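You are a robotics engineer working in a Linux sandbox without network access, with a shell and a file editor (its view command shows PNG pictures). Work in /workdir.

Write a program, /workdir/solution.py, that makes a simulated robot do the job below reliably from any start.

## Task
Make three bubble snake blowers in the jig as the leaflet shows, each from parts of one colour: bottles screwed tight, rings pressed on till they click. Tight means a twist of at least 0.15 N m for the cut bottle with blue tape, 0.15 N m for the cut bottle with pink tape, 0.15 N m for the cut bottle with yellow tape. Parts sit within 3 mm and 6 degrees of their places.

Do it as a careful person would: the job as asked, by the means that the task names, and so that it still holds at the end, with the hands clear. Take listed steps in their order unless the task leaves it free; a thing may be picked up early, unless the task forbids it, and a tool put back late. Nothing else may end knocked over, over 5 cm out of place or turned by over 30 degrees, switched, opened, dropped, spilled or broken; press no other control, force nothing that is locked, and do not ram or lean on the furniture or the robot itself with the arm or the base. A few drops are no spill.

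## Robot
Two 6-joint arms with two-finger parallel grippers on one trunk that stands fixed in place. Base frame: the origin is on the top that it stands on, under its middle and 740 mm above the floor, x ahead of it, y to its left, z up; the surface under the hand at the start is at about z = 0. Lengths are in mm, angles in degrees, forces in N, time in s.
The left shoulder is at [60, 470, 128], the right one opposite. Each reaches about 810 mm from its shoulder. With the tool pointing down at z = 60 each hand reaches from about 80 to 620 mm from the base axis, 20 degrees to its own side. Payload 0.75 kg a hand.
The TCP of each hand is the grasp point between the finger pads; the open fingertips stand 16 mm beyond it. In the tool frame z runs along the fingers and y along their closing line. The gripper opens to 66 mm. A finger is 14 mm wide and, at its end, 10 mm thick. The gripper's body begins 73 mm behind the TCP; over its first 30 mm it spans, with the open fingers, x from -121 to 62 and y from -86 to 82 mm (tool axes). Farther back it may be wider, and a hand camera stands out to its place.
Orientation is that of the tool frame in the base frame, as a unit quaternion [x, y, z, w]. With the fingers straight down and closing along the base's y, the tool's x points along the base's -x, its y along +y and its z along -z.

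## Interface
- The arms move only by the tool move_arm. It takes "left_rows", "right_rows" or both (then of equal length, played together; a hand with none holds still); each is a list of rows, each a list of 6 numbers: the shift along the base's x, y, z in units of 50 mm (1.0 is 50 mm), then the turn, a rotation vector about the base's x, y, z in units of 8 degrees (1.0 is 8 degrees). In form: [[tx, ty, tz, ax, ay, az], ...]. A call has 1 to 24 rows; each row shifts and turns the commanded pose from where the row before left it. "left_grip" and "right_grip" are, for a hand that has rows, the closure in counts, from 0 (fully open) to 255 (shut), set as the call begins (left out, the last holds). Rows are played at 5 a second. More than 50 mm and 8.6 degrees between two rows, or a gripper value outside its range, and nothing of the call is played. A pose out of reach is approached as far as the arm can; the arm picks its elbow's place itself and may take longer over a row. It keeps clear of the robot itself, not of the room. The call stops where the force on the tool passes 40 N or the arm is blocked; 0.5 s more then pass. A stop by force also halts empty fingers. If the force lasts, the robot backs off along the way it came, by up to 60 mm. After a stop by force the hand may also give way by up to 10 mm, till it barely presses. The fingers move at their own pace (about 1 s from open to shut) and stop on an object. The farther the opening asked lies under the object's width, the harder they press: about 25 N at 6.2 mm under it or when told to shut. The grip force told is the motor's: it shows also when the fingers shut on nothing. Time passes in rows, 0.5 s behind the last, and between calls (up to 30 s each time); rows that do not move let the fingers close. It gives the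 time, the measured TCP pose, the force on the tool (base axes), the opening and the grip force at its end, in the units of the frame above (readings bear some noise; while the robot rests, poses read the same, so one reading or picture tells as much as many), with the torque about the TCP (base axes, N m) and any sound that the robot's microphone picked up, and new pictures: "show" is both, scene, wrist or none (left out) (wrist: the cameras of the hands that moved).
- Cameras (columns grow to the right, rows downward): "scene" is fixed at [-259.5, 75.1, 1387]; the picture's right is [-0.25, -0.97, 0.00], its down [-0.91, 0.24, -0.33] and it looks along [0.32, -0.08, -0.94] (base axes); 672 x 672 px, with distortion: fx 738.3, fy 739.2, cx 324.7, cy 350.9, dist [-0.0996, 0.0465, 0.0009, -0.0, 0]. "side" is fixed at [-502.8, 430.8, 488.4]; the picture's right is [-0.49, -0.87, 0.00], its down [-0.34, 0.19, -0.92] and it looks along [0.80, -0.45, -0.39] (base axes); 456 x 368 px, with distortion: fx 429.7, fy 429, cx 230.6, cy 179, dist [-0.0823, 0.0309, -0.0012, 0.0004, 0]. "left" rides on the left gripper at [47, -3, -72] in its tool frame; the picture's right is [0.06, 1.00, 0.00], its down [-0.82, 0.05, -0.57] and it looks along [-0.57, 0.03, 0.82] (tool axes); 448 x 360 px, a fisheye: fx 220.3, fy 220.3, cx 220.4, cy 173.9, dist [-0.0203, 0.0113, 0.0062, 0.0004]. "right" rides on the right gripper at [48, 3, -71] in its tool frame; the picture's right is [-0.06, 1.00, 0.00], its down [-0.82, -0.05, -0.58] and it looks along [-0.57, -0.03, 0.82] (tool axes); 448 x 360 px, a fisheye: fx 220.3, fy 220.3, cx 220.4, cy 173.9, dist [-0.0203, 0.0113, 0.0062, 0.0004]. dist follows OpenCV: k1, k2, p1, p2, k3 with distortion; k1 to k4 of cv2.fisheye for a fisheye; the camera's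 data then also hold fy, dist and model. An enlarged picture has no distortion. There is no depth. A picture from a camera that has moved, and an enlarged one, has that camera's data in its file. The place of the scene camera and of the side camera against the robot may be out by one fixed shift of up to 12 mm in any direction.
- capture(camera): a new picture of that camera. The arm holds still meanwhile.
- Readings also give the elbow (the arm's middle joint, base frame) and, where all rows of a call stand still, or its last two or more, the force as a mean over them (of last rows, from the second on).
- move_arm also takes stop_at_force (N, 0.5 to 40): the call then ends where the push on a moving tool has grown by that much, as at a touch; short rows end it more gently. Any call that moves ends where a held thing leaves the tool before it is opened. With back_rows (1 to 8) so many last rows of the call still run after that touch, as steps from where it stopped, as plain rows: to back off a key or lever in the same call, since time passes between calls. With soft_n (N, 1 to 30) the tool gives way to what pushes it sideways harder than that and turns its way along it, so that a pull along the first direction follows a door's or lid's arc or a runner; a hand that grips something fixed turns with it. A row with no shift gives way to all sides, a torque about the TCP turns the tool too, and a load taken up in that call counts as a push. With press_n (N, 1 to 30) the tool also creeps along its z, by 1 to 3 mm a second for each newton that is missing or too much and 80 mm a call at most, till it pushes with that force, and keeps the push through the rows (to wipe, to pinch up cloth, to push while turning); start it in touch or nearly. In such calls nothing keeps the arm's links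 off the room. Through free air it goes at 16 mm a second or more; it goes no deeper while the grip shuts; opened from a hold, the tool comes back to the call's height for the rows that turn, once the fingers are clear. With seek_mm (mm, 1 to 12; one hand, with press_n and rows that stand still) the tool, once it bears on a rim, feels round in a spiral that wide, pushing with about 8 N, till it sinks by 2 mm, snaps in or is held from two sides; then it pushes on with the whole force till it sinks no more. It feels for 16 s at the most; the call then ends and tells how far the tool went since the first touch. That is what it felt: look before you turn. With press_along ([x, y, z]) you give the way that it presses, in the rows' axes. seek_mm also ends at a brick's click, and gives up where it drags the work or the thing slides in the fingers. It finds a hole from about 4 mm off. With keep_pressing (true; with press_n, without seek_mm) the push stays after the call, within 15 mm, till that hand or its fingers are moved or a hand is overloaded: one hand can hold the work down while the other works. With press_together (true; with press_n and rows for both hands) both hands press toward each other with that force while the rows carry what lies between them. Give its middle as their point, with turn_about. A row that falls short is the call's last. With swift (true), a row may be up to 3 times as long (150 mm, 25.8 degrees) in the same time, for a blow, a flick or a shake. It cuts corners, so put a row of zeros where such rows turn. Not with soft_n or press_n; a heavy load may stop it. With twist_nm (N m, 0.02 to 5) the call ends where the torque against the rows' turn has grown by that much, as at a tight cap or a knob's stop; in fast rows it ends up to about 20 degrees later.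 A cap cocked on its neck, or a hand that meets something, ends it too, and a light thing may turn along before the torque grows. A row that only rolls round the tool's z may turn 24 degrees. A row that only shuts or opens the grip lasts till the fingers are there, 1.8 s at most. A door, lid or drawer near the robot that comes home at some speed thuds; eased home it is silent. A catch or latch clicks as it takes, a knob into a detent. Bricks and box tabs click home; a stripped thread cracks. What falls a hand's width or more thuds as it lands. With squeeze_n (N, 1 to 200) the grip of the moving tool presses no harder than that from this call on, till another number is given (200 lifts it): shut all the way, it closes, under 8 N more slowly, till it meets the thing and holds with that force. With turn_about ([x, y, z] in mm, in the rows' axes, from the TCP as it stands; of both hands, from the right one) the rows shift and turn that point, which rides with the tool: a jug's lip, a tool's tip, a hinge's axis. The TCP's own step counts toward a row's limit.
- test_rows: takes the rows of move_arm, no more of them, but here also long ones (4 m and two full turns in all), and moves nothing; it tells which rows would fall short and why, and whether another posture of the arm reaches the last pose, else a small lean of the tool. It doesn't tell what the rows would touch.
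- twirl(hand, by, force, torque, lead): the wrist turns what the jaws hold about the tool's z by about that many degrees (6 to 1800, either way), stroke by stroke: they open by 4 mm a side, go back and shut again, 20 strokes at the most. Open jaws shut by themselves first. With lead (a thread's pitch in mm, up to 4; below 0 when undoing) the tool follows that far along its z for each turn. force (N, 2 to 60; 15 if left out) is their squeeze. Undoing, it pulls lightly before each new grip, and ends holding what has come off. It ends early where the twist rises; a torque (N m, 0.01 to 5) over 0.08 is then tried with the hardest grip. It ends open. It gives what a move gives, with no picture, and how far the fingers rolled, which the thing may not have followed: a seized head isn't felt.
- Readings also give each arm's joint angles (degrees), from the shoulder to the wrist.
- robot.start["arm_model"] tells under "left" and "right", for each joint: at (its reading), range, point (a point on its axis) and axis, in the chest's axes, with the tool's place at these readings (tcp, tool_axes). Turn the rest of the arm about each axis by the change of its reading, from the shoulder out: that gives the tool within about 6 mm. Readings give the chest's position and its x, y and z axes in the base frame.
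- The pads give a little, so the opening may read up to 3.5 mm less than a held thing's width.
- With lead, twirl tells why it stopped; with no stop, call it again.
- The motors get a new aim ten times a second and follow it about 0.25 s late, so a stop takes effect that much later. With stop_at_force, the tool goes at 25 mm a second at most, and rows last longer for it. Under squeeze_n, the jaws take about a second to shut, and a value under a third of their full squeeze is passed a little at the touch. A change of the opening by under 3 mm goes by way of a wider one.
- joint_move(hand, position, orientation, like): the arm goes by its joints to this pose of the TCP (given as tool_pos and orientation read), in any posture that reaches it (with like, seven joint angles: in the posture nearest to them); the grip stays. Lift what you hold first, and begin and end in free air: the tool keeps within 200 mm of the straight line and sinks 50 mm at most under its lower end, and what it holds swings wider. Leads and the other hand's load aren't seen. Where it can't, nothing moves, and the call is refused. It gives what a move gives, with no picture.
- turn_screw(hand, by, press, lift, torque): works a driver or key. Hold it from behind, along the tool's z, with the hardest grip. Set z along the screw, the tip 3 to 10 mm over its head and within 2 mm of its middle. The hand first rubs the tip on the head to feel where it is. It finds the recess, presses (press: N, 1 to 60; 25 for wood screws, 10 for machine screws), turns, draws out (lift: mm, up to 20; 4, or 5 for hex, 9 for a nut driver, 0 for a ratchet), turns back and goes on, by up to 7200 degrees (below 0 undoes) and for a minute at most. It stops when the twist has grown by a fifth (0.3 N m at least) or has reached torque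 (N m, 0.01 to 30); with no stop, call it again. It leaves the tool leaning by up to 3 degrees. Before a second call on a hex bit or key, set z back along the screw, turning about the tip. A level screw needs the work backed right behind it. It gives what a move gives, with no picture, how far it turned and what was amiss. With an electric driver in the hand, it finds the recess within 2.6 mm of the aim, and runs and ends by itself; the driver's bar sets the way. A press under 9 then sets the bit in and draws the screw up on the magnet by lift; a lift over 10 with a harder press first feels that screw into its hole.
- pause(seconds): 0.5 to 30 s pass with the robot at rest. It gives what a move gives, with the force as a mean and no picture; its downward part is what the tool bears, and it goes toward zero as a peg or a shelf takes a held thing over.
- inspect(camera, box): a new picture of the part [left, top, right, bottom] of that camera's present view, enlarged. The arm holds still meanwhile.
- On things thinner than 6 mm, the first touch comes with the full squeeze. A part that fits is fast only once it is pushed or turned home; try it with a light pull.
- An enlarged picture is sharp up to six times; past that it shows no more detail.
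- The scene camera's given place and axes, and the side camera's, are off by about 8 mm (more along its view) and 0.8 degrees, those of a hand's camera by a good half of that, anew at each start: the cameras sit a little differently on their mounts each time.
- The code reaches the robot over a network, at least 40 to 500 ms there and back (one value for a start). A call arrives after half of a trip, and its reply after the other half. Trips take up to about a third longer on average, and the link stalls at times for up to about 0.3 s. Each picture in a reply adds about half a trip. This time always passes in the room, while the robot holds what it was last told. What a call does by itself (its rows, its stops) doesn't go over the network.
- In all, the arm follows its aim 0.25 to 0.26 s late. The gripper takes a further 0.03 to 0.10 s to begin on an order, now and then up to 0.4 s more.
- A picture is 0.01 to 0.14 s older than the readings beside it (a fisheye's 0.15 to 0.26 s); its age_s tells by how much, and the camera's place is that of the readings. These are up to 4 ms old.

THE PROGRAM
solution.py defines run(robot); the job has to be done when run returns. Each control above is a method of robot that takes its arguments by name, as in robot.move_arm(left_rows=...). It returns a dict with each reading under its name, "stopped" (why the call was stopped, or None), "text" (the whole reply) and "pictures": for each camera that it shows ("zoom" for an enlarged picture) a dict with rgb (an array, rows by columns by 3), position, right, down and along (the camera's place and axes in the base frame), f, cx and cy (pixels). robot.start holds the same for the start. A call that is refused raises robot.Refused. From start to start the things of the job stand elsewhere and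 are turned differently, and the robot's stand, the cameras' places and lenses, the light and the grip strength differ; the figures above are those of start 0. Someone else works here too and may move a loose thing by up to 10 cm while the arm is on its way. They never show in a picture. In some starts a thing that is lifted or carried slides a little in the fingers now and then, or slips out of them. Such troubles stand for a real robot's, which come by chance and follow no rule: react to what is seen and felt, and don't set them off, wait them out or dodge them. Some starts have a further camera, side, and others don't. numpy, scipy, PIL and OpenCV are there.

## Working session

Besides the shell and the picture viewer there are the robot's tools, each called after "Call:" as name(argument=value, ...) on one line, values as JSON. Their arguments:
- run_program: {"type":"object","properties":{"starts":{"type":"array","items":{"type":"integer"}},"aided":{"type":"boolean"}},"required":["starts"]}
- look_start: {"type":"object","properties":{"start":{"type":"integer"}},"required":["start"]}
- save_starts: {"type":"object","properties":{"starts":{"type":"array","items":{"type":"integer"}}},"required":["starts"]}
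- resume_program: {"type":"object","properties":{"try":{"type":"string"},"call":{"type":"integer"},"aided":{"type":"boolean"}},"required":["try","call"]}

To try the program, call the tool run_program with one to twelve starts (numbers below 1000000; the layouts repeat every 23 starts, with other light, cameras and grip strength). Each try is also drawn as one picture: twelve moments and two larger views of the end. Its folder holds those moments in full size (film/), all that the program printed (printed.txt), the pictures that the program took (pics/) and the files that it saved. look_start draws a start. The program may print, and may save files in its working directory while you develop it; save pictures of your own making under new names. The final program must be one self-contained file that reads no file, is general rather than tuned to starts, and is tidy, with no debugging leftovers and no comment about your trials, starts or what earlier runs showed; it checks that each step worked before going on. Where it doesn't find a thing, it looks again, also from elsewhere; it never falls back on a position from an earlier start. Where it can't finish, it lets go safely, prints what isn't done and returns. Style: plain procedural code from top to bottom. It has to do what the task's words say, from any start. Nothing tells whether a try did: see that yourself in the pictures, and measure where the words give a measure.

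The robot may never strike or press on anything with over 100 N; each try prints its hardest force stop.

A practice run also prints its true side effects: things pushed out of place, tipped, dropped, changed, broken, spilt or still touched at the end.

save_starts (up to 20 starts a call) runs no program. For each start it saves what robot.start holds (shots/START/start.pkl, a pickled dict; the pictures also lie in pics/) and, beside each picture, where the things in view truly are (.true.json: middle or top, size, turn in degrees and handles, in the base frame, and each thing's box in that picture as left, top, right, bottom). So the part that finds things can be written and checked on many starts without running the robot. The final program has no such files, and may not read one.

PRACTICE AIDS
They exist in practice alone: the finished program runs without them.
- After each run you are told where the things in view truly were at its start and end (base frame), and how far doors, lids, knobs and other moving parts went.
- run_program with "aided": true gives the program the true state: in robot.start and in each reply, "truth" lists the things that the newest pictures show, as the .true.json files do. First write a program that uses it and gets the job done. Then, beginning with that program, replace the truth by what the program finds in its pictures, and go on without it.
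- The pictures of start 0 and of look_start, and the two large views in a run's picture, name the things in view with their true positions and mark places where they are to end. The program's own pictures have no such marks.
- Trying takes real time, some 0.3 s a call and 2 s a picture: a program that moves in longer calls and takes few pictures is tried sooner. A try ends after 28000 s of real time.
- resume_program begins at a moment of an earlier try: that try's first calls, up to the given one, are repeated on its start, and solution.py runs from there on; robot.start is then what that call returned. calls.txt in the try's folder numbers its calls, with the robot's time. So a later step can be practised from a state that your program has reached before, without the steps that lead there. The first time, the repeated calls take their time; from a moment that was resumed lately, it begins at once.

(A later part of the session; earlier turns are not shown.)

Call:
run_program(starts=[400,401,402,403,404,405,406,407,408,409,410,411])

```text
start 400: the program ran to its end; ended at 1436 s after 712 calls; force stops 0; side effects: none; picture: runs/043_start400/film.png
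truly, at the start (base frame, mm): blue mouthpiece middle [176.0, -41.0, 22.0], turned 162.0 degrees; one-way valve middle [363.0, -167.0, 13.0], turned 175.0 degrees; blue terry hood middle [107.0, -292.0, 11.0], turned 130.0 degrees; pink mouthpiece middle [92.0, 16.0, 22.0], turned 19.0 degrees; one-way valve middle [583.0, 151.0, 13.0], turned 65.0 degrees; pink terry hood middle [221.0, -157.0, 11.0], turned 93.0 degrees; yellow mouthpiece middle [196.0, 293.0, 22.0], turned 179.0 degrees; one-way valve middle [249.0, 110.0, 13.0], turned 106.0 degrees; yellow terry hood middle [450.0, -251.0, 11.0], turned 81.0 degrees; cut bottle with blue tape middle [461.0, -6.0, 58.0], turned -7.0 degrees; blue clamp ring middle [191.0, -447.0, 7.0], turned -101.0 degrees; cut bottle with pink tape middle [366.0, -39.0, 58.0], turned 147.0 degrees; pink clamp ring middle [327.0, -370.0, 7.0], turned -112.0 degrees; cut bottle with yellow tape middle [518.0, 122.0, 24.0], turned -85.0 degrees; yellow clamp ring middle [127.0, -200.0, 7.0], turned 103.0 degrees; peg board middle [391.0, 184.0, 17.0], turned -82.0 degrees
truly, at the end (base frame, mm): blue mouthpiece middle [305.0, 5.0, 35.0], turned 149.0 degrees; one-way valve middle [304.0, -205.0, 56.0], turned -138.0 degrees; blue terry hood middle [305.0, 5.0, 152.0], turned -116.0 degrees; pink mouthpiece middle [305.0, -100.0, 35.0], turned 148.0 degrees; one-way valve middle [306.0, -100.0, 56.0], turned 97.0 degrees; pink terry hood middle [305.0, -100.0, 152.0], turned -30.0 degrees; yellow mouthpiece middle [305.0, -205.0, 35.0], turned 148.0 degrees; one-way valve middle [305.0, 5.0, 56.0], turned 117.0 degrees; yellow terry hood middle [305.0, -205.0, 152.0], turned 89.0 degrees; cut bottle with blue tape middle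 [305.0, 5.0, 103.0], turned 156.0 degrees; blue clamp ring middle [305.0, 5.0, 158.0], turned 54.0 degrees; cut bottle with pink tape middle [305.0, -100.0, 103.0], turned -157.0 degrees; pink clamp ring middle [305.0, -100.0, 158.0], turned -73.0 degrees; cut bottle with yellow tape middle [305.0, -205.0, 103.0], turned 59.0 degrees; yellow clamp ring middle [305.0, -205.0, 158.0], turned 67.0 degrees; peg board middle [391.0, 184.0, 17.0], turned -82.0 degrees
1436s All three blowers are assembled.

start 401: the program ran to its end; ended at 1343 s after 666 calls; force stops 0; side effects: none; picture: runs/043_start401/film.png
truly, at the start (base frame, mm): blue mouthpiece middle [-2.0, 131.0, 22.0], turned 40.0 degrees; one-way valve middle [485.0, 96.0, 13.0], turned 164.0 degrees; blue terry hood middle [136.0, -145.0, 11.0], turned 75.0 degrees; pink mouthpiece middle [154.0, 305.0, 22.0], turned 85.0 degrees; one-way valve middle [240.0, 36.0, 13.0], turned -130.0 degrees; pink terry hood middle [143.0, 101.0, 11.0], turned -54.0 degrees; yellow mouthpiece middle [218.0, 462.0, 22.0], turned -83.0 degrees; one-way valve middle [509.0, 285.0, 13.0], turned -28.0 degrees; yellow terry hood middle [88.0, -233.0, 11.0], turned 131.0 degrees; cut bottle with blue tape middle [395.0, 87.0, 58.0], turned -132.0 degrees; blue clamp ring middle [246.0, -450.0, 7.0], turned 143.0 degrees; cut bottle with pink tape middle [367.0, 465.0, 58.0], turned 55.0 degrees; pink clamp ring middle [373.0, -357.0, 7.0], turned -124.0 degrees; cut bottle with yellow tape middle [232.0, 288.0, 58.0], turned -11.0 degrees; yellow clamp ring middle [440.0, -198.0, 7.0], turned 107.0 degrees; peg board middle [415.0, 290.0, 17.0], turned -90.0 degrees
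truly, at the end (base frame, mm): blue mouthpiece middle [305.0, 105.0, 35.0], turned 88.0 degrees; one-way valve middle [304.0, 0.0, 56.0], turned -125.0 degrees; blue terry hood middle [305.0, 105.0, 152.0], turned 95.0 degrees; pink mouthpiece middle [305.0, 0.0, 35.0], turned -33.0 degrees; one-way valve middle [305.0, -105.0, 56.0], turned -81.0 degrees; pink terry hood middle [305.0, 0.0, 152.0], turned -77.0 degrees; yellow mouthpiece middle [305.0, -105.0, 35.0], turned 88.0 degrees; one-way valve middle [304.0, 106.0, 56.0], turned -53.0 degrees; yellow terry hood middle [305.0, -105.0, 152.0], turned 108.0 degrees; cut bottle with blue tape middle [305.0, 105.0, 103.0], turned -64.0 degrees; blue clamp ring middle [305.0, 105.0, 158.0], turned 88.0 degrees; cut bottle with pink tape middle [305.0, 0.0, 103.0], turned 93.0 degrees; pink clamp ring middle [305.0, 0.0, 158.0], turned -88.0 degrees; cut bottle with yellow tape middle [305.0, -105.0, 103.0], turned 0.0 degrees; yellow clamp ring middle [305.0, -105.0, 158.0], turned 121.0 degrees; peg board middle [415.0, 290.0, 17.0], turned -90.0 degrees
1284s the fingers did not get down round the blue ring
1342s All three blowers are assembled.

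start 402: the program ran to its end; ended at 1483 s after 756 calls; force stops 0; side effects: none; picture: runs/043_start402/film.png
truly, at the start (base frame, mm): blue mouthpiece middle [299.0, 318.0, 22.0], turned -163.0 degrees; one-way valve middle [374.0, 23.0, 13.0], turned 13.0 degrees; blue terry hood middle [185.0, -189.0, 11.0], turned -139.0 degrees; pink mouthpiece middle [225.0, 496.0, 22.0], turned 76.0 degrees; one-way valve middle [443.0, 16.0, 13.0], turned -27.0 degrees; pink terry hood middle [145.0, -2.0, 11.0], turned -8.0 degrees; yellow mouthpiece middle [245.0, 407.0, 22.0], turned -137.0 degrees; one-way valve middle [245.0, 103.0, 13.0], turned 103.0 degrees; yellow terry hood middle [234.0, -418.0, 11.0], turned -129.0 degrees; cut bottle with blue tape middle [269.0, -41.0, 70.0], turned -77.0 degrees; blue clamp ring middle [46.0, -281.0, 7.0], turned -169.0 degrees; cut bottle with pink tape middle [438.0, -58.0, 58.0], turned 16.0 degrees; pink clamp ring middle [407.0, -257.0, 7.0], turned 36.0 degrees; cut bottle with yellow tape middle [469.0, 346.0, 72.0], turned -55.0 degrees; yellow clamp ring middle [325.0, -426.0, 7.0], turned -90.0 degrees; peg board middle [440.0, 319.0, 17.0], turned -112.0 degrees
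truly, at the end (base frame, mm): blue mouthpiece middle [305.0, 105.0, 35.0], turned 149.0 degrees; one-way valve middle [306.0, -106.0, 56.0], turned 96.0 degrees; blue terry hood middle [305.0, 105.0, 152.0], turned -114.0 degrees; pink mouthpiece middle [305.0, 0.0, 35.0], turned -152.0 degrees; one-way valve middle [304.0, 0.0, 56.0], turned -70.0 degrees; pink terry hood middle [305.0, 0.0, 152.0], turned -15.0 degrees; yellow mouthpiece middle [305.0, -105.0, 35.0], turned 147.0 degrees; one-way valve middle [304.0, 106.0, 56.0], turned 51.0 degrees; yellow terry hood middle [305.0, -105.0, 152.0], turned -129.0 degrees; cut bottle with blue tape middle [305.0, 105.0, 103.0], turned -154.0 degrees; blue clamp ring middle [305.0, 105.0, 158.0], turned 90.0 degrees; cut bottle with pink tape middle [305.0, 0.0, 103.0], turned 109.0 degrees; pink clamp ring middle [305.0, 0.0, 158.0], turned 62.0 degrees; cut bottle with yellow tape middle [305.0, -105.0, 103.0], turned 44.0 degrees; yellow clamp ring middle [305.0, -105.0, 158.0], turned -38.0 degrees; peg board middle [440.0, 319.0, 17.0], turned -112.0 degrees
234s the yellow mouthpiece is not where it was
1400s the blue ring has shifted in the fingers
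1483s All three blowers are assembled.

start 403: the program ran to its end; ended at 1337 s after 709 calls; force stops 0; side effects: none; picture: runs/043_start403/film.png
truly, at the start (base frame, mm): blue mouthpiece middle [237.0, 436.0, 22.0], turned -7.0 degrees; one-way valve middle [13.0, 299.0, 13.0], turned -39.0 degrees; blue terry hood middle [17.0, -188.0, 11.0], turned -172.0 degrees; pink mouthpiece middle [287.0, 194.0, 22.0], turned 175.0 degrees; one-way valve middle [385.0, 109.0, 13.0], turned -67.0 degrees; pink terry hood middle [162.0, -160.0, 11.0], turned -174.0 degrees; yellow mouthpiece middle [91.0, 36.0, 22.0], turned -91.0 degrees; one-way valve middle [89.0, 213.0, 13.0], turned -60.0 degrees; yellow terry hood middle [296.0, -399.0, 11.0], turned 50.0 degrees; cut bottle with blue tape middle [458.0, 452.0, 58.0], turned 153.0 degrees; blue clamp ring middle [274.0, -240.0, 7.0], turned -55.0 degrees; cut bottle with pink tape middle [438.0, 33.0, 58.0], turned 146.0 degrees; pink clamp ring middle [299.0, -525.0, 7.0], turned -156.0 degrees; cut bottle with yellow tape middle [488.0, 270.0, 58.0], turned 32.0 degrees; yellow clamp ring middle [414.0, -163.0, 7.0], turned -150.0 degrees; peg board middle [415.0, 290.0, 17.0], turned -90.0 degrees
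truly, at the end (base frame, mm): blue mouthpiece middle [305.0, 105.0, 35.0], turned 28.0 degrees; one-way valve middle [305.0, -106.0, 56.0], turned -109.0 degrees; blue terry hood middle [305.0, 105.0, 152.0], turned -122.0 degrees; pink mouthpiece middle [305.0, 0.0, 35.0], turned 148.0 degrees; one-way valve middle [305.0, 104.0, 56.0], turned -84.0 degrees; pink terry hood middle [305.0, 0.0, 152.0], turned 163.0 degrees; yellow mouthpiece middle [305.0, -105.0, 35.0], turned -33.0 degrees; one-way valve middle [304.0, 1.0, 56.0], turned -57.0 degrees; yellow terry hood middle [305.0, -105.0, 152.0], turned 131.0 degrees; cut bottle with blue tape middle [305.0, 105.0, 103.0], turned -178.0 degrees; blue clamp ring middle [305.0, 105.0, 158.0], turned -131.0 degrees; cut bottle with pink tape middle [305.0, 0.0, 103.0], turned -129.0 degrees; pink clamp ring middle [305.0, 0.0, 158.0], turned -64.0 degrees; cut bottle with yellow tape middle [305.0, -105.0, 103.0], turned 69.0 degrees; yellow clamp ring middle [305.0, -105.0, 158.0], turned -93.0 degrees; peg board middle [415.0, 290.0, 17.0], turned -90.0 degrees
963s the place for the yellow hood is not to be seen
1336s All three blowers are assembled.

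start 404: the program ran to its end; ended at 1373 s after 767 calls; force stops 0; side effects: none; picture: runs/043_start404/film.png
truly, at the start (base frame, mm): blue mouthpiece middle [517.0, 365.0, 22.0], turned 102.0 degrees; one-way valve middle [240.0, 90.0, 13.0], turned -169.0 degrees; blue terry hood middle [388.0, -321.0, 11.0], turned -57.0 degrees; pink mouthpiece middle [137.0, 312.0, 22.0], turned -30.0 degrees; one-way valve middle [98.0, -91.0, 13.0], turned 96.0 degrees; pink terry hood middle [211.0, -113.0, 11.0], turned 50.0 degrees; yellow mouthpiece middle [536.0, 207.0, 22.0], turned 161.0 degrees; one-way valve middle [395.0, 368.0, 13.0], turned 11.0 degrees; yellow terry hood middle [248.0, -590.0, 11.0], turned 39.0 degrees; cut bottle with blue tape middle [340.0, -153.0, 70.0], turned -90.0 degrees; blue clamp ring middle [367.0, -547.0, 7.0], turned 93.0 degrees; cut bottle with pink tape middle [446.0, 31.0, 24.0], turned -90.0 degrees; pink clamp ring middle [149.0, -261.0, 7.0], turned -53.0 degrees; cut bottle with yellow tape middle [147.0, 209.0, 58.0], turned -140.0 degrees; yellow clamp ring middle [258.0, -356.0, 7.0], turned -174.0 degrees; peg board middle [415.0, 190.0, 17.0], turned -90.0 degrees
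truly, at the end (base frame, mm): blue mouthpiece middle [305.0, 5.0, 35.0], turned 29.0 degrees; one-way valve middle [304.0, -206.0, 56.0], turned 165.0 degrees; blue terry hood middle [305.0, 5.0, 152.0], turned -17.0 degrees; pink mouthpiece middle [305.0, -100.0, 35.0], turned 90.0 degrees; one-way valve middle [305.0, -100.0, 56.0], turned 138.0 degrees; pink terry hood middle [305.0, -100.0, 152.0], turned -37.0 degrees; yellow mouthpiece middle [305.0, -205.0, 35.0], turned -31.0 degrees; one-way valve middle [304.0, 5.0, 56.0], turned 2.0 degrees; yellow terry hood middle [305.0, -206.0, 152.0], turned 121.0 degrees; cut bottle with blue tape middle [305.0, 5.0, 103.0], turned 45.0 degrees; blue clamp ring middle [305.0, 5.0, 158.0], turned 174.0 degrees; cut bottle with pink tape middle [305.0, -100.0, 103.0], turned -130.0 degrees; pink clamp ring middle [305.0, -100.0, 158.0], turned -67.0 degrees; cut bottle with yellow tape middle [305.0, -205.0, 103.0], turned -54.0 degrees; yellow clamp ring middle [305.0, -205.0, 158.0], turned -147.0 degrees; peg board middle [415.0, 190.0, 17.0], turned -90.0 degrees
171s the yellow mouthpiece is not where it was
223s the fingers did not get down round the yellow mouthpiece
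1373s All three blowers are assembled.

start 405: the program ran to its end; ended at 1231 s after 636 calls; force stops 0; side effects: none; picture: runs/043_start405/film.png
truly, at the start (base frame, mm): blue mouthpiece middle [406.0, 489.0, 22.0], turned -75.0 degrees; one-way valve middle [249.0, 236.0, 13.0], turned -89.0 degrees; blue terry hood middle [121.0, -175.0, 11.0], turned -108.0 degrees; pink mouthpiece middle [451.0, 100.0, 22.0], turned -68.0 degrees; one-way valve middle [288.0, 293.0, 13.0], turned -134.0 degrees; pink terry hood middle [505.0, -233.0, 11.0], turned -103.0 degrees; yellow mouthpiece middle [157.0, 310.0, 22.0], turned 163.0 degrees; one-way valve middle [236.0, 496.0, 13.0], turned 119.0 degrees; yellow terry hood middle [207.0, -294.0, 11.0], turned 25.0 degrees; cut bottle with blue tape middle [210.0, -20.0, 58.0], turned -101.0 degrees; blue clamp ring middle [431.0, -8.0, 7.0], turned 157.0 degrees; cut bottle with pink tape middle [201.0, 128.0, 58.0], turned 175.0 degrees; pink clamp ring middle [334.0, -459.0, 7.0], turned -19.0 degrees; cut bottle with yellow tape middle [410.0, 263.0, 72.0], turned 27.0 degrees; yellow clamp ring middle [221.0, -145.0, 7.0], turned 134.0 degrees; peg board middle [415.0, 290.0, 17.0], turned -90.0 degrees
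truly, at the end (base frame, mm): blue mouthpiece middle [305.0, 105.0, 35.0], turned -152.0 degrees; one-way valve middle [305.0, 106.0, 56.0], turned -76.0 degrees; blue terry hood middle [306.0, 105.0, 152.0], turned -88.0 degrees; pink mouthpiece middle [305.0, 0.0, 35.0], turned -90.0 degrees; one-way valve middle [306.0, -1.0, 56.0], turned -156.0 degrees; pink terry hood middle [305.0, -1.0, 152.0], turned -89.0 degrees; yellow mouthpiece middle [305.0, -105.0, 35.0], turned -152.0 degrees; one-way valve middle [304.0, -106.0, 56.0], turned -134.0 degrees; yellow terry hood middle [304.0, -106.0, 152.0], turned 27.0 degrees; cut bottle with blue tape middle [305.0, 105.0, 103.0], turned 44.0 degrees; blue clamp ring middle [305.0, 105.0, 158.0], turned 140.0 degrees; cut bottle with pink tape middle [305.0, 0.0, 103.0], turned -93.0 degrees; pink clamp ring middle [305.0, 0.0, 158.0], turned 38.0 degrees; cut bottle with yellow tape middle [305.0, -105.0, 103.0], turned 69.0 degrees; yellow clamp ring middle [305.0, -105.0, 158.0], turned -153.0 degrees; peg board middle [415.0, 290.0, 17.0], turned -90.0 degrees
186s the fingers did not close on the yellow mouthpiece
1231s All three blowers are assembled.

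start 406: the program ran to its end; ended at 1337 s after 728 calls; force stops 0; side effects: none; picture: runs/043_start406/film.png
truly, at the start (base frame, mm): blue mouthpiece middle [445.0, 68.0, 22.0], turned 33.0 degrees; one-way valve middle [461.0, 472.0, 13.0], turned 155.0 degrees; blue terry hood middle [254.0, -346.0, 11.0], turned 161.0 degrees; pink mouthpiece middle [236.0, 364.0, 22.0], turned -146.0 degrees; one-way valve middle [292.0, 490.0, 13.0], turned 32.0 degrees; pink terry hood middle [216.0, -125.0, 11.0], turned -14.0 degrees; yellow mouthpiece middle [44.0, 309.0, 22.0], turned -91.0 degrees; one-way valve middle [534.0, 368.0, 13.0], turned -42.0 degrees; yellow terry hood middle [173.0, -247.0, 11.0], turned 103.0 degrees; cut bottle with blue tape middle [325.0, 43.0, 70.0], turned 69.0 degrees; blue clamp ring middle [330.0, -543.0, 7.0], turned -155.0 degrees; cut bottle with pink tape middle [334.0, 391.0, 58.0], turned -93.0 degrees; pink clamp ring middle [539.0, -419.0, 7.0], turned 169.0 degrees; cut bottle with yellow tape middle [260.0, 294.0, 24.0], turned 93.0 degrees; yellow clamp ring middle [318.0, -239.0, 7.0], turned -14.0 degrees; peg board middle [415.0, 290.0, 17.0], turned -90.0 degrees
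truly, at the end (base frame, mm): blue mouthpiece middle [305.0, 105.0, 35.0], turned -32.0 degrees; one-way valve middle [304.0, 105.0, 56.0], turned 100.0 degrees; blue terry hood middle [305.0, 105.0, 152.0], turned 22.0 degrees; pink mouthpiece middle [305.0, 0.0, 35.0], turned 88.0 degrees; one-way valve middle [304.0, 1.0, 56.0], turned -24.0 degrees; pink terry hood middle [305.0, -1.0, 152.0], turned 86.0 degrees; yellow mouthpiece middle [305.0, -105.0, 35.0], turned 90.0 degrees; one-way valve middle [304.0, -104.0, 56.0], turned -90.0 degrees; yellow terry hood middle [305.0, -105.0, 152.0], turned 99.0 degrees; cut bottle with blue tape middle [305.0, 105.0, 103.0], turned 173.0 degrees; blue clamp ring middle [305.0, 105.0, 158.0], turned -168.0 degrees; cut bottle with pink tape middle [305.0, 0.0, 103.0], turned -27.0 degrees; pink clamp ring middle [305.0, 0.0, 158.0], turned -135.0 degrees; cut bottle with yellow tape middle [305.0, -105.0, 103.0], turned -85.0 degrees; yellow clamp ring middle [305.0, -105.0, 158.0], turned 6.0 degrees; peg board middle [415.0, 290.0, 17.0], turned -90.0 degrees
503s the orange valve is not where it was
1337s All three blowers are assembled.

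start 407: the program ran to its end; ended at 1543 s after 678 calls; force stops 0; side effects: none; picture: runs/043_start407/film.png
truly, at the start (base frame, mm): blue mouthpiece middle [202.0, 269.0, 22.0], turned -14.0 degrees; one-way valve middle [180.0, 106.0, 13.0], turned 136.0 degrees; blue terry hood middle [147.0, -149.0, 11.0], turned 34.0 degrees; pink mouthpiece middle [163.0, -4.0, 22.0], turned -125.0 degrees; one-way valve middle [125.0, 262.0, 13.0], turned -82.0 degrees; pink terry hood middle [14.0, -115.0, 11.0], turned -163.0 degrees; yellow mouthpiece middle [376.0, -111.0, 22.0], turned -63.0 degrees; one-way valve middle [454.0, 239.0, 13.0], turned 63.0 degrees; yellow terry hood middle [449.0, -400.0, 11.0], turned -57.0 degrees; cut bottle with blue tape middle [290.0, 348.0, 58.0], turned 170.0 degrees; blue clamp ring middle [334.0, -371.0, 7.0], turned 120.0 degrees; cut bottle with pink tape middle [342.0, 86.0, 58.0], turned 1.0 degrees; pink clamp ring middle [228.0, -496.0, 7.0], turned 169.0 degrees; cut bottle with yellow tape middle [219.0, 181.0, 58.0], turned 71.0 degrees; yellow clamp ring middle [229.0, -291.0, 7.0], turned 167.0 degrees; peg board middle [365.0, 240.0, 17.0], turned -90.0 degrees
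truly, at the end (base frame, mm): blue mouthpiece middle [255.0, 55.0, 35.0], turned -32.0 degrees; one-way valve middle [254.0, -156.0, 56.0], turned 127.0 degrees; blue terry hood middle [255.0, 55.0, 152.0], turned 50.0 degrees; pink mouthpiece middle [255.0, -50.0, 35.0], turned -152.0 degrees; one-way valve middle [255.0, 56.0, 56.0], turned -80.0 degrees; pink terry hood middle [255.0, -50.0, 152.0], turned -153.0 degrees; yellow mouthpiece middle [255.0, -155.0, 35.0], turned -32.0 degrees; one-way valve middle [255.0, -49.0, 56.0], turned 28.0 degrees; yellow terry hood middle [255.0, -155.0, 152.0], turned -3.0 degrees; cut bottle with blue tape middle [255.0, 55.0, 103.0], turned -171.0 degrees; blue clamp ring middle [255.0, 55.0, 158.0], turned 177.0 degrees; cut bottle with pink tape middle [255.0, -50.0, 103.0], turned 3.0 degrees; pink clamp ring middle [255.0, -50.0, 158.0], turned 113.0 degrees; cut bottle with yellow tape middle [255.0, -155.0, 103.0], turned 153.0 degrees; yellow clamp ring middle [255.0, -155.0, 158.0], turned 175.0 degrees; peg board middle [365.0, 240.0, 17.0], turned -90.0 degrees
1542s All three blowers are assembled.

start 408: the program ran to its end; ended at 1446 s after 782 calls; force stops 0; side effects: none; picture: runs/043_start408/film.png
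truly, at the start (base frame, mm): blue mouthpiece middle [203.0, 447.0, 22.0], turned -110.0 degrees; one-way valve middle [313.0, 283.0, 13.0], turned -160.0 degrees; blue terry hood middle [111.0, -334.0, 11.0], turned -110.0 degrees; pink mouthpiece middle [186.0, 91.0, 22.0], turned -14.0 degrees; one-way valve middle [143.0, 171.0, 13.0], turned 125.0 degrees; pink terry hood middle [233.0, -98.0, 11.0], turned -13.0 degrees; yellow mouthpiece middle [393.0, 61.0, 22.0], turned -96.0 degrees; one-way valve middle [235.0, 177.0, 13.0], turned -95.0 degrees; yellow terry hood middle [233.0, -198.0, 11.0], turned -110.0 degrees; cut bottle with blue tape middle [191.0, 293.0, 58.0], turned -110.0 degrees; blue clamp ring middle [426.0, -137.0, 7.0], turned 84.0 degrees; cut bottle with pink tape middle [268.0, 25.0, 70.0], turned 157.0 degrees; pink clamp ring middle [322.0, -451.0, 7.0], turned 143.0 degrees; cut bottle with yellow tape middle [474.0, 145.0, 58.0], turned -2.0 degrees; yellow clamp ring middle [428.0, -247.0, 7.0], turned -143.0 degrees; peg board middle [415.0, 290.0, 17.0], turned -90.0 degrees
truly, at the end (base frame, mm): blue mouthpiece middle [305.0, 105.0, 35.0], turned 149.0 degrees; one-way valve middle [304.0, 1.0, 56.0], turned 170.0 degrees; blue terry hood middle [305.0, 105.0, 152.0], turned 99.0 degrees; pink mouthpiece middle [305.0, 0.0, 35.0], turned -31.0 degrees; one-way valve middle [306.0, -105.0, 56.0], turned 88.0 degrees; pink terry hood middle [305.0, 0.0, 152.0], turned 15.0 degrees; yellow mouthpiece middle [305.0, -105.0, 35.0], turned -92.0 degrees; one-way valve middle [305.0, 106.0, 56.0], turned -85.0 degrees; yellow terry hood middle [305.0, -105.0, 152.0], turned -71.0 degrees; cut bottle with blue tape middle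 [305.0, 105.0, 103.0], turned -23.0 degrees; blue clamp ring middle [305.0, 105.0, 158.0], turned 84.0 degrees; cut bottle with pink tape middle [305.0, 0.0, 103.0], turned -81.0 degrees; pink clamp ring middle [305.0, 0.0, 158.0], turned -160.0 degrees; cut bottle with yellow tape middle [305.0, -105.0, 103.0], turned 6.0 degrees; yellow clamp ring middle [305.0, -105.0, 158.0], turned -129.0 degrees; peg board middle [415.0, 290.0, 17.0], turned -90.0 degrees
128s the yellow mouthpiece has shifted in the fingers
549s the orange valve is not where it was
1446s All three blowers are assembled.

start 409: the program ran to its end; ended at 1290 s after 731 calls; force stops 0; side effects: none; picture: runs/043_start409/film.png
truly, at the start (base frame, mm): blue mouthpiece middle [339.0, 79.0, 22.0], turned -119.0 degrees; one-way valve middle [123.0, 137.0, 13.0], turned -25.0 degrees; blue terry hood middle [391.0, -437.0, 11.0], turned 66.0 degrees; pink mouthpiece middle [306.0, 415.0, 22.0], turned -1.0 degrees; one-way valve middle [432.0, 72.0, 13.0], turned -69.0 degrees; pink terry hood middle [287.0, -454.0, 11.0], turned 59.0 degrees; yellow mouthpiece middle [447.0, -20.0, 22.0], turned 82.0 degrees; one-way valve middle [239.0, 265.0, 13.0], turned -120.0 degrees; yellow terry hood middle [141.0, -202.0, 11.0], turned -23.0 degrees; cut bottle with blue tape middle [199.0, 40.0, 58.0], turned 130.0 degrees; blue clamp ring middle [333.0, -573.0, 7.0], turned -47.0 degrees; cut bottle with pink tape middle [217.0, 381.0, 58.0], turned 6.0 degrees; pink clamp ring middle [233.0, -108.0, 7.0], turned -57.0 degrees; cut bottle with yellow tape middle [474.0, 320.0, 58.0], turned 4.0 degrees; yellow clamp ring middle [531.0, -476.0, 7.0], turned 148.0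 degrees; peg board middle [422.0, 232.0, 17.0], turned -87.0 degrees
truly, at the end (base frame, mm): blue mouthpiece middle [305.0, 5.0, 35.0], turned -92.0 degrees; one-way valve middle [306.0, -206.0, 56.0], turned -66.0 degrees; blue terry hood middle [305.0, 5.0, 152.0], turned 124.0 degrees; pink mouthpiece middle [305.0, -100.0, 35.0], turned 28.0 degrees; one-way valve middle [305.0, -100.0, 56.0], turned -104.0 degrees; pink terry hood middle [305.0, -101.0, 152.0], turned 115.0 degrees; yellow mouthpiece middle [305.0, -205.0, 35.0], turned 88.0 degrees; one-way valve middle [304.0, 4.0, 56.0], turned -130.0 degrees; yellow terry hood middle [305.0, -205.0, 152.0], turned -56.0 degrees; cut bottle with blue tape middle [305.0, 5.0, 103.0], turned -107.0 degrees; blue clamp ring middle [305.0, 5.0, 158.0], turned 33.0 degrees; cut bottle with pink tape middle [305.0, -100.0, 103.0], turned 49.0 degrees; pink clamp ring middle [305.0, -100.0, 158.0], turned -110.0 degrees; cut bottle with yellow tape middle [305.0, -205.0, 103.0], turned -15.0 degrees; yellow clamp ring middle [305.0, -205.0, 158.0], turned -166.0 degrees; peg board middle [422.0, 232.0, 17.0], turned -87.0 degrees
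165s the blue mouthpiece does not go home
1290s All three blowers are assembled.

start 410: the program ran to its end; ended at 1190 s after 682 calls; force stops 0; side effects: none; picture: runs/043_start410/film.png
truly, at the start (base frame, mm): blue mouthpiece middle [104.0, 60.0, 22.0], turned -21.0 degrees; one-way valve middle [145.0, 294.0, 13.0], turned -65.0 degrees; blue terry hood middle [178.0, -37.0, 11.0], turned 162.0 degrees; pink mouthpiece middle [335.0, 219.0, 22.0], turned 171.0 degrees; one-way valve middle [408.0, 523.0, 13.0], turned -30.0 degrees; pink terry hood middle [517.0, -133.0, 11.0], turned -75.0 degrees; yellow mouthpiece middle [168.0, 186.0, 22.0], turned 82.0 degrees; one-way valve middle [316.0, 418.0, 13.0], turned 60.0 degrees; yellow terry hood middle [491.0, -258.0, 11.0], turned 172.0 degrees; cut bottle with blue tape middle [495.0, 237.0, 50.0], turned -111.0 degrees; blue clamp ring middle [397.0, -16.0, 7.0], turned -130.0 degrees; cut bottle with pink tape middle [217.0, 443.0, 58.0], turned 19.0 degrees; pink clamp ring middle [154.0, -194.0, 7.0], turned -72.0 degrees; cut bottle with yellow tape middle [490.0, 480.0, 58.0], turned -167.0 degrees; yellow clamp ring middle [323.0, -248.0, 7.0], turned -162.0 degrees; peg board middle [420.0, 328.0, 17.0], turned -94.0 degrees
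truly, at the end (base frame, mm): blue mouthpiece middle [305.0, 155.0, 35.0], turned -32.0 degrees; one-way valve middle [305.0, 156.0, 56.0], turned -61.0 degrees; blue terry hood middle [305.0, 155.0, 152.0], turned -170.0 degrees; pink mouthpiece middle [305.0, 50.0, 35.0], turned 148.0 degrees; one-way valve middle [305.0, -54.0, 56.0], turned -106.0 degrees; pink terry hood middle [304.0, 50.0, 152.0], turned -53.0 degrees; yellow mouthpiece middle [305.0, -55.0, 35.0], turned 87.0 degrees; one-way valve middle [304.0, 51.0, 56.0], turned 27.0 degrees; yellow terry hood middle [305.0, -55.0, 152.0], turned -150.0 degrees; cut bottle with blue tape middle [305.0, 155.0, 103.0], turned 92.0 degrees; blue clamp ring middle [305.0, 155.0, 158.0], turned 77.0 degrees; cut bottle with pink tape middle [305.0, 50.0, 103.0], turned 102.0 degrees; pink clamp ring middle [305.0, 50.0, 158.0], turned 127.0 degrees; cut bottle with yellow tape middle [305.0, -55.0, 103.0], turned -24.0 degrees; yellow clamp ring middle [305.0, -55.0, 158.0], turned -131.0 degrees; peg board middle [420.0, 328.0, 17.0], turned -94.0 degrees
1190s All three blowers are assembled.

start 411: the program ran to its end; ended at 1245 s after 698 calls; force stops 0; side effects: none; picture: runs/043_start411/film.png
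truly, at the start (base frame, mm): blue mouthpiece middle [515.0, 316.0, 22.0], turned 166.0 degrees; one-way valve middle [252.0, 267.0, 13.0], turned -6.0 degrees; blue terry hood middle [181.0, -39.0, 11.0], turned -35.0 degrees; pink mouthpiece middle [236.0, 405.0, 22.0], turned -169.0 degrees; one-way valve middle [366.0, 120.0, 13.0], turned -64.0 degrees; pink terry hood middle [422.0, -126.0, 11.0], turned 7.0 degrees; yellow mouthpiece middle [93.0, 263.0, 22.0], turned -46.0 degrees; one-way valve middle [216.0, 97.0, 13.0], turned -93.0 degrees; yellow terry hood middle [445.0, -477.0, 11.0], turned -179.0 degrees; cut bottle with blue tape middle [231.0, 199.0, 24.0], turned -91.0 degrees; blue clamp ring middle [296.0, -474.0, 7.0], turned 168.0 degrees; cut bottle with pink tape middle [347.0, 289.0, 72.0], turned -90.0 degrees; pink clamp ring middle [89.0, -142.0, 7.0], turned 165.0 degrees; cut bottle with yellow tape middle [483.0, 442.0, 58.0], turned 73.0 degrees; yellow clamp ring middle [298.0, -297.0, 7.0], turned 174.0 degrees; peg board middle [379.0, 291.0, 17.0], turned -86.0 degrees
truly, at the end (base frame, mm): blue mouthpiece middle [305.0, 105.0, 35.0], turned 148.0 degrees; one-way valve middle [305.0, -104.0, 56.0], turned -161.0 degrees; blue terry hood middle [305.0, 105.0, 152.0], turned -10.0 degrees; pink mouthpiece middle [305.0, 0.0, 35.0], turned 27.0 degrees; one-way valve middle [304.0, 0.0, 56.0], turned -124.0 degrees; pink terry hood middle [305.0, 0.0, 152.0], turned 46.0 degrees; yellow mouthpiece middle [305.0, -105.0, 35.0], turned 28.0 degrees; one-way valve middle [304.0, 105.0, 56.0], turned -81.0 degrees; yellow terry hood middle [305.0, -105.0, 152.0], turned -119.0 degrees; cut bottle with blue tape middle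 [305.0, 105.0, 103.0], turned -112.0 degrees; blue clamp ring middle [305.0, 105.0, 158.0], turned -83.0 degrees; cut bottle with pink tape middle [305.0, 0.0, 103.0], turned 4.0 degrees; pink clamp ring middle [305.0, 0.0, 158.0], turned 141.0 degrees; cut bottle with yellow tape middle [305.0, -105.0, 103.0], turned 168.0 degrees; yellow clamp ring middle [305.0, -105.0, 158.0], turned -159.0 degrees; peg board middle [379.0, 291.0, 17.0], turned -86.0 degrees
1245s All three blowers are assembled.
```

```bash
cd /workdir; ls; wc -l src/*; cat build.py
```

```text
INJECT
build.py
dev
mont.py
pics
runs
sh.sh
shots
solution.py
src
start0
tmp
  188 src/a_geometry.py
  166 src/b_shapes.py
  179 src/c_vision.py
  186 src/d_map.py
   60 src/e_find.py
   73 src/e_furniture.py
  315 src/f_motion.py
  209 src/g_plan.py
  103 src/h_survey.py
  407 src/i_skills.py
  100 src/j_job.py
 1986 total
import glob,sys
def source(): return ''.join(open(f).read() for f in sorted(glob.glob('/workdir/src/*.py')))
if __name__=='__main__':
    s=source().rstrip()+'\n'
    open('/workdir/dev/sol.py','w').write(s)
    if len(sys.argv)>1: open('/workdir/solution.py','w').write(s+''.join('\n\n'+open(f).read() for f in sys.argv[1:] if f!='final'))
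```

```bash
cd /workdir; cat dev/t37.py; cat dev/t36.py; cat dev/t39.py; cat dev/story.py; python3 dev/t39.py '043_*'
```

```text
import glob,re,sys
for f in sorted(glob.glob('/workdir/runs/042_*/log.txt')):
    seq=[]; out=[]; last=''
    for l in open(f):
        if 'turn<screw' in l or 'turn<tighten' in l:
            w=re.search(r' w(\S+) g',l)[1]; kind='S' if 'turn<screw' in l else 't'; stop='!' if 'STOP' in l else ''
        m=re.search(r'turn left (\S+) twist (\S+)',l)
        if m and 'kind' in dir() and kind:
            item='%s%d%s'%(stop,round(100*float(m[2])),'/'+w if kind=='S' else '')
            if kind=='S':
                if seq: seq.append('['+item+']')
                last=item
            else:
                if not seq: seq=[last+':']
                seq.append(item)
            kind=None
        if 'PRINT' in l and seq: out.append(' '.join(seq)+' w'+w); seq=[]
    if out: print(f.split('/')[-2][9:],' | '.join(out))
# ring pushes: heights and clicks
import glob,re,sys
for f in sorted(glob.glob('/workdir/runs/042_*/log.txt')):
    kind=None; seq=[]; out=[]
    for l in open(f):
        m=re.search(r"PLAN \('(\w+)'",l)
        if m: kind=m[1]
        if kind!='ring': continue
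        if 'lower<push_home' in l:
            F=re.search(r'F\[(.*?)\]',l)[1].split(); snap='snap' in l or 'click' in l
        m=re.search(r'lower to (\S+) got (\S+) off \[(.*)\]',l)
        if m and 'F' in dir():
            seq.append('%s%s/%s'%(m[2],'*' if snap else '',F[2])); off=m[3]
        if seq and ('let_go<install' in l or 'lift<install' in l): out.append(' '.join(seq)+(' FAIL' if 'lift<' in l else '')+' (%s)'%' '.join(off.split())); seq=[]
        if 'set_down' in l: seq=[]
    if out: print(f.split('/')[-2][4:],' | '.join(out))
# near-miss scan
import glob,re,sys,collections
tot=collections.Counter(); retry=collections.Counter()
for f in sorted(glob.glob('/workdir/runs/%s/log.txt'%sys.argv[1])):
    kind=None; notes=[]; n=0; fmax=(0,'')
    for l in open(f):
        m=re.search(r"PLAN \('(\w+)'.*socket (\w+)",l)
        if m:
            if n>1: notes.append('%s x%d'%(kind,n+1))
            kind=m[1]; n=0; tot[kind]+=m[2]!='None'
        if 'lift<install' in l: retry[kind]+=1; n+=1
        if 'STAYS False' in l or 'LEANS True' in l or 'thud' in l or 'crack' in l: notes.append(l.strip()[:30])
        m=re.search(r'fit(\d+) (\w+) (\S+) NONE',l)
        if m and m[2]!='pick': notes.append('none:'+m[1]+m[2]+m[3])
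        m=re.search(r'^#(\d+) \S+ (\S+) .*F\[(.*?)\]',l)
        if m:
            F=[int(x) for x in m[3].split()]
            if 'push_home' not in l and 'turn<' not in l and F[2]>fmax[0]: fmax=(F[2],m[1]+m[2]+' '+str(kind))
    if n>1: notes.append('%s x%d'%(kind,n+1))
    print(f.split('/')[-2][9:],'Fz',fmax,notes)
print(dict(tot),dict(retry))
import sys,re
for r in sys.argv[1:]:
    r,*rng=r.split(':'); print('==',r); n=0
    for l in open(f'/workdir/runs/{r}/log.txt'):
        l=l.strip(); m=re.match(r'#(\d+)',l)
        if m: n=int(m[1])
        if rng and not int(rng[0])<=n<=int(rng[1]): continue
        l=re.sub(r'\s+',' ',re.sub(r'(\d)\.\d?(?=[ \]])',r'\1',l)).replace('[ ','[').replace(' ]',']').replace('mouthpiece','mp')
        if l.startswith(('DROP','PRINT')) or 'STAYS False' in l: print(n,l[:90])
        elif l.startswith('PLAN'): print(n,re.sub(r' yaw \S+| cpu \d+|[(),\']','',l))
        elif re.match(r'fit\d+ (pick|set_down)',l) or re.match(r'fit.*NONE',l): print('  ',re.sub(r' n\d+| yaw \S+','',l))
400 Fz (11, '449lower<set_down bottle') []
401 Fz (12, '630settle<pick ring') ['valve x3']
402 Fz (17, '97lower<set_down mouthpiece') []
403 Fz (10, '480lower<set_down hood') ['none:0463sight_seatbottle-yellow', 'none:0466sight_seatbottle-yellow', 'none:0470sight_seatbottle-yellow']
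404 Fz (10, '763let_go<install ring') ['ring x3']
405 Fz (13, '632let_go<install ring') []
406 Fz (13, '253let_go<install valve') ['mouthpiece x3', 'ring x3']
407 Fz (13, '403lower<set_down bottle') []
408 Fz (10, '637let_go<install hood') ['mouthpiece x3']
409 Fz (11, '390lower<set_down bottle') ['mouthpiece x6', 'none:0560sight_seatbottle-pink']
410 Fz (15, '633settle<pick ring') []
411 Fz (20, '661lower<set_down ring') []
{'mouthpiece': 40, 'valve': 38, 'bottle': 37, 'hood': 37, 'ring': 38} {'mouthpiece': 11, 'valve': 3, 'hood': 1, 'ring': 13, 'bottle': 1}
```

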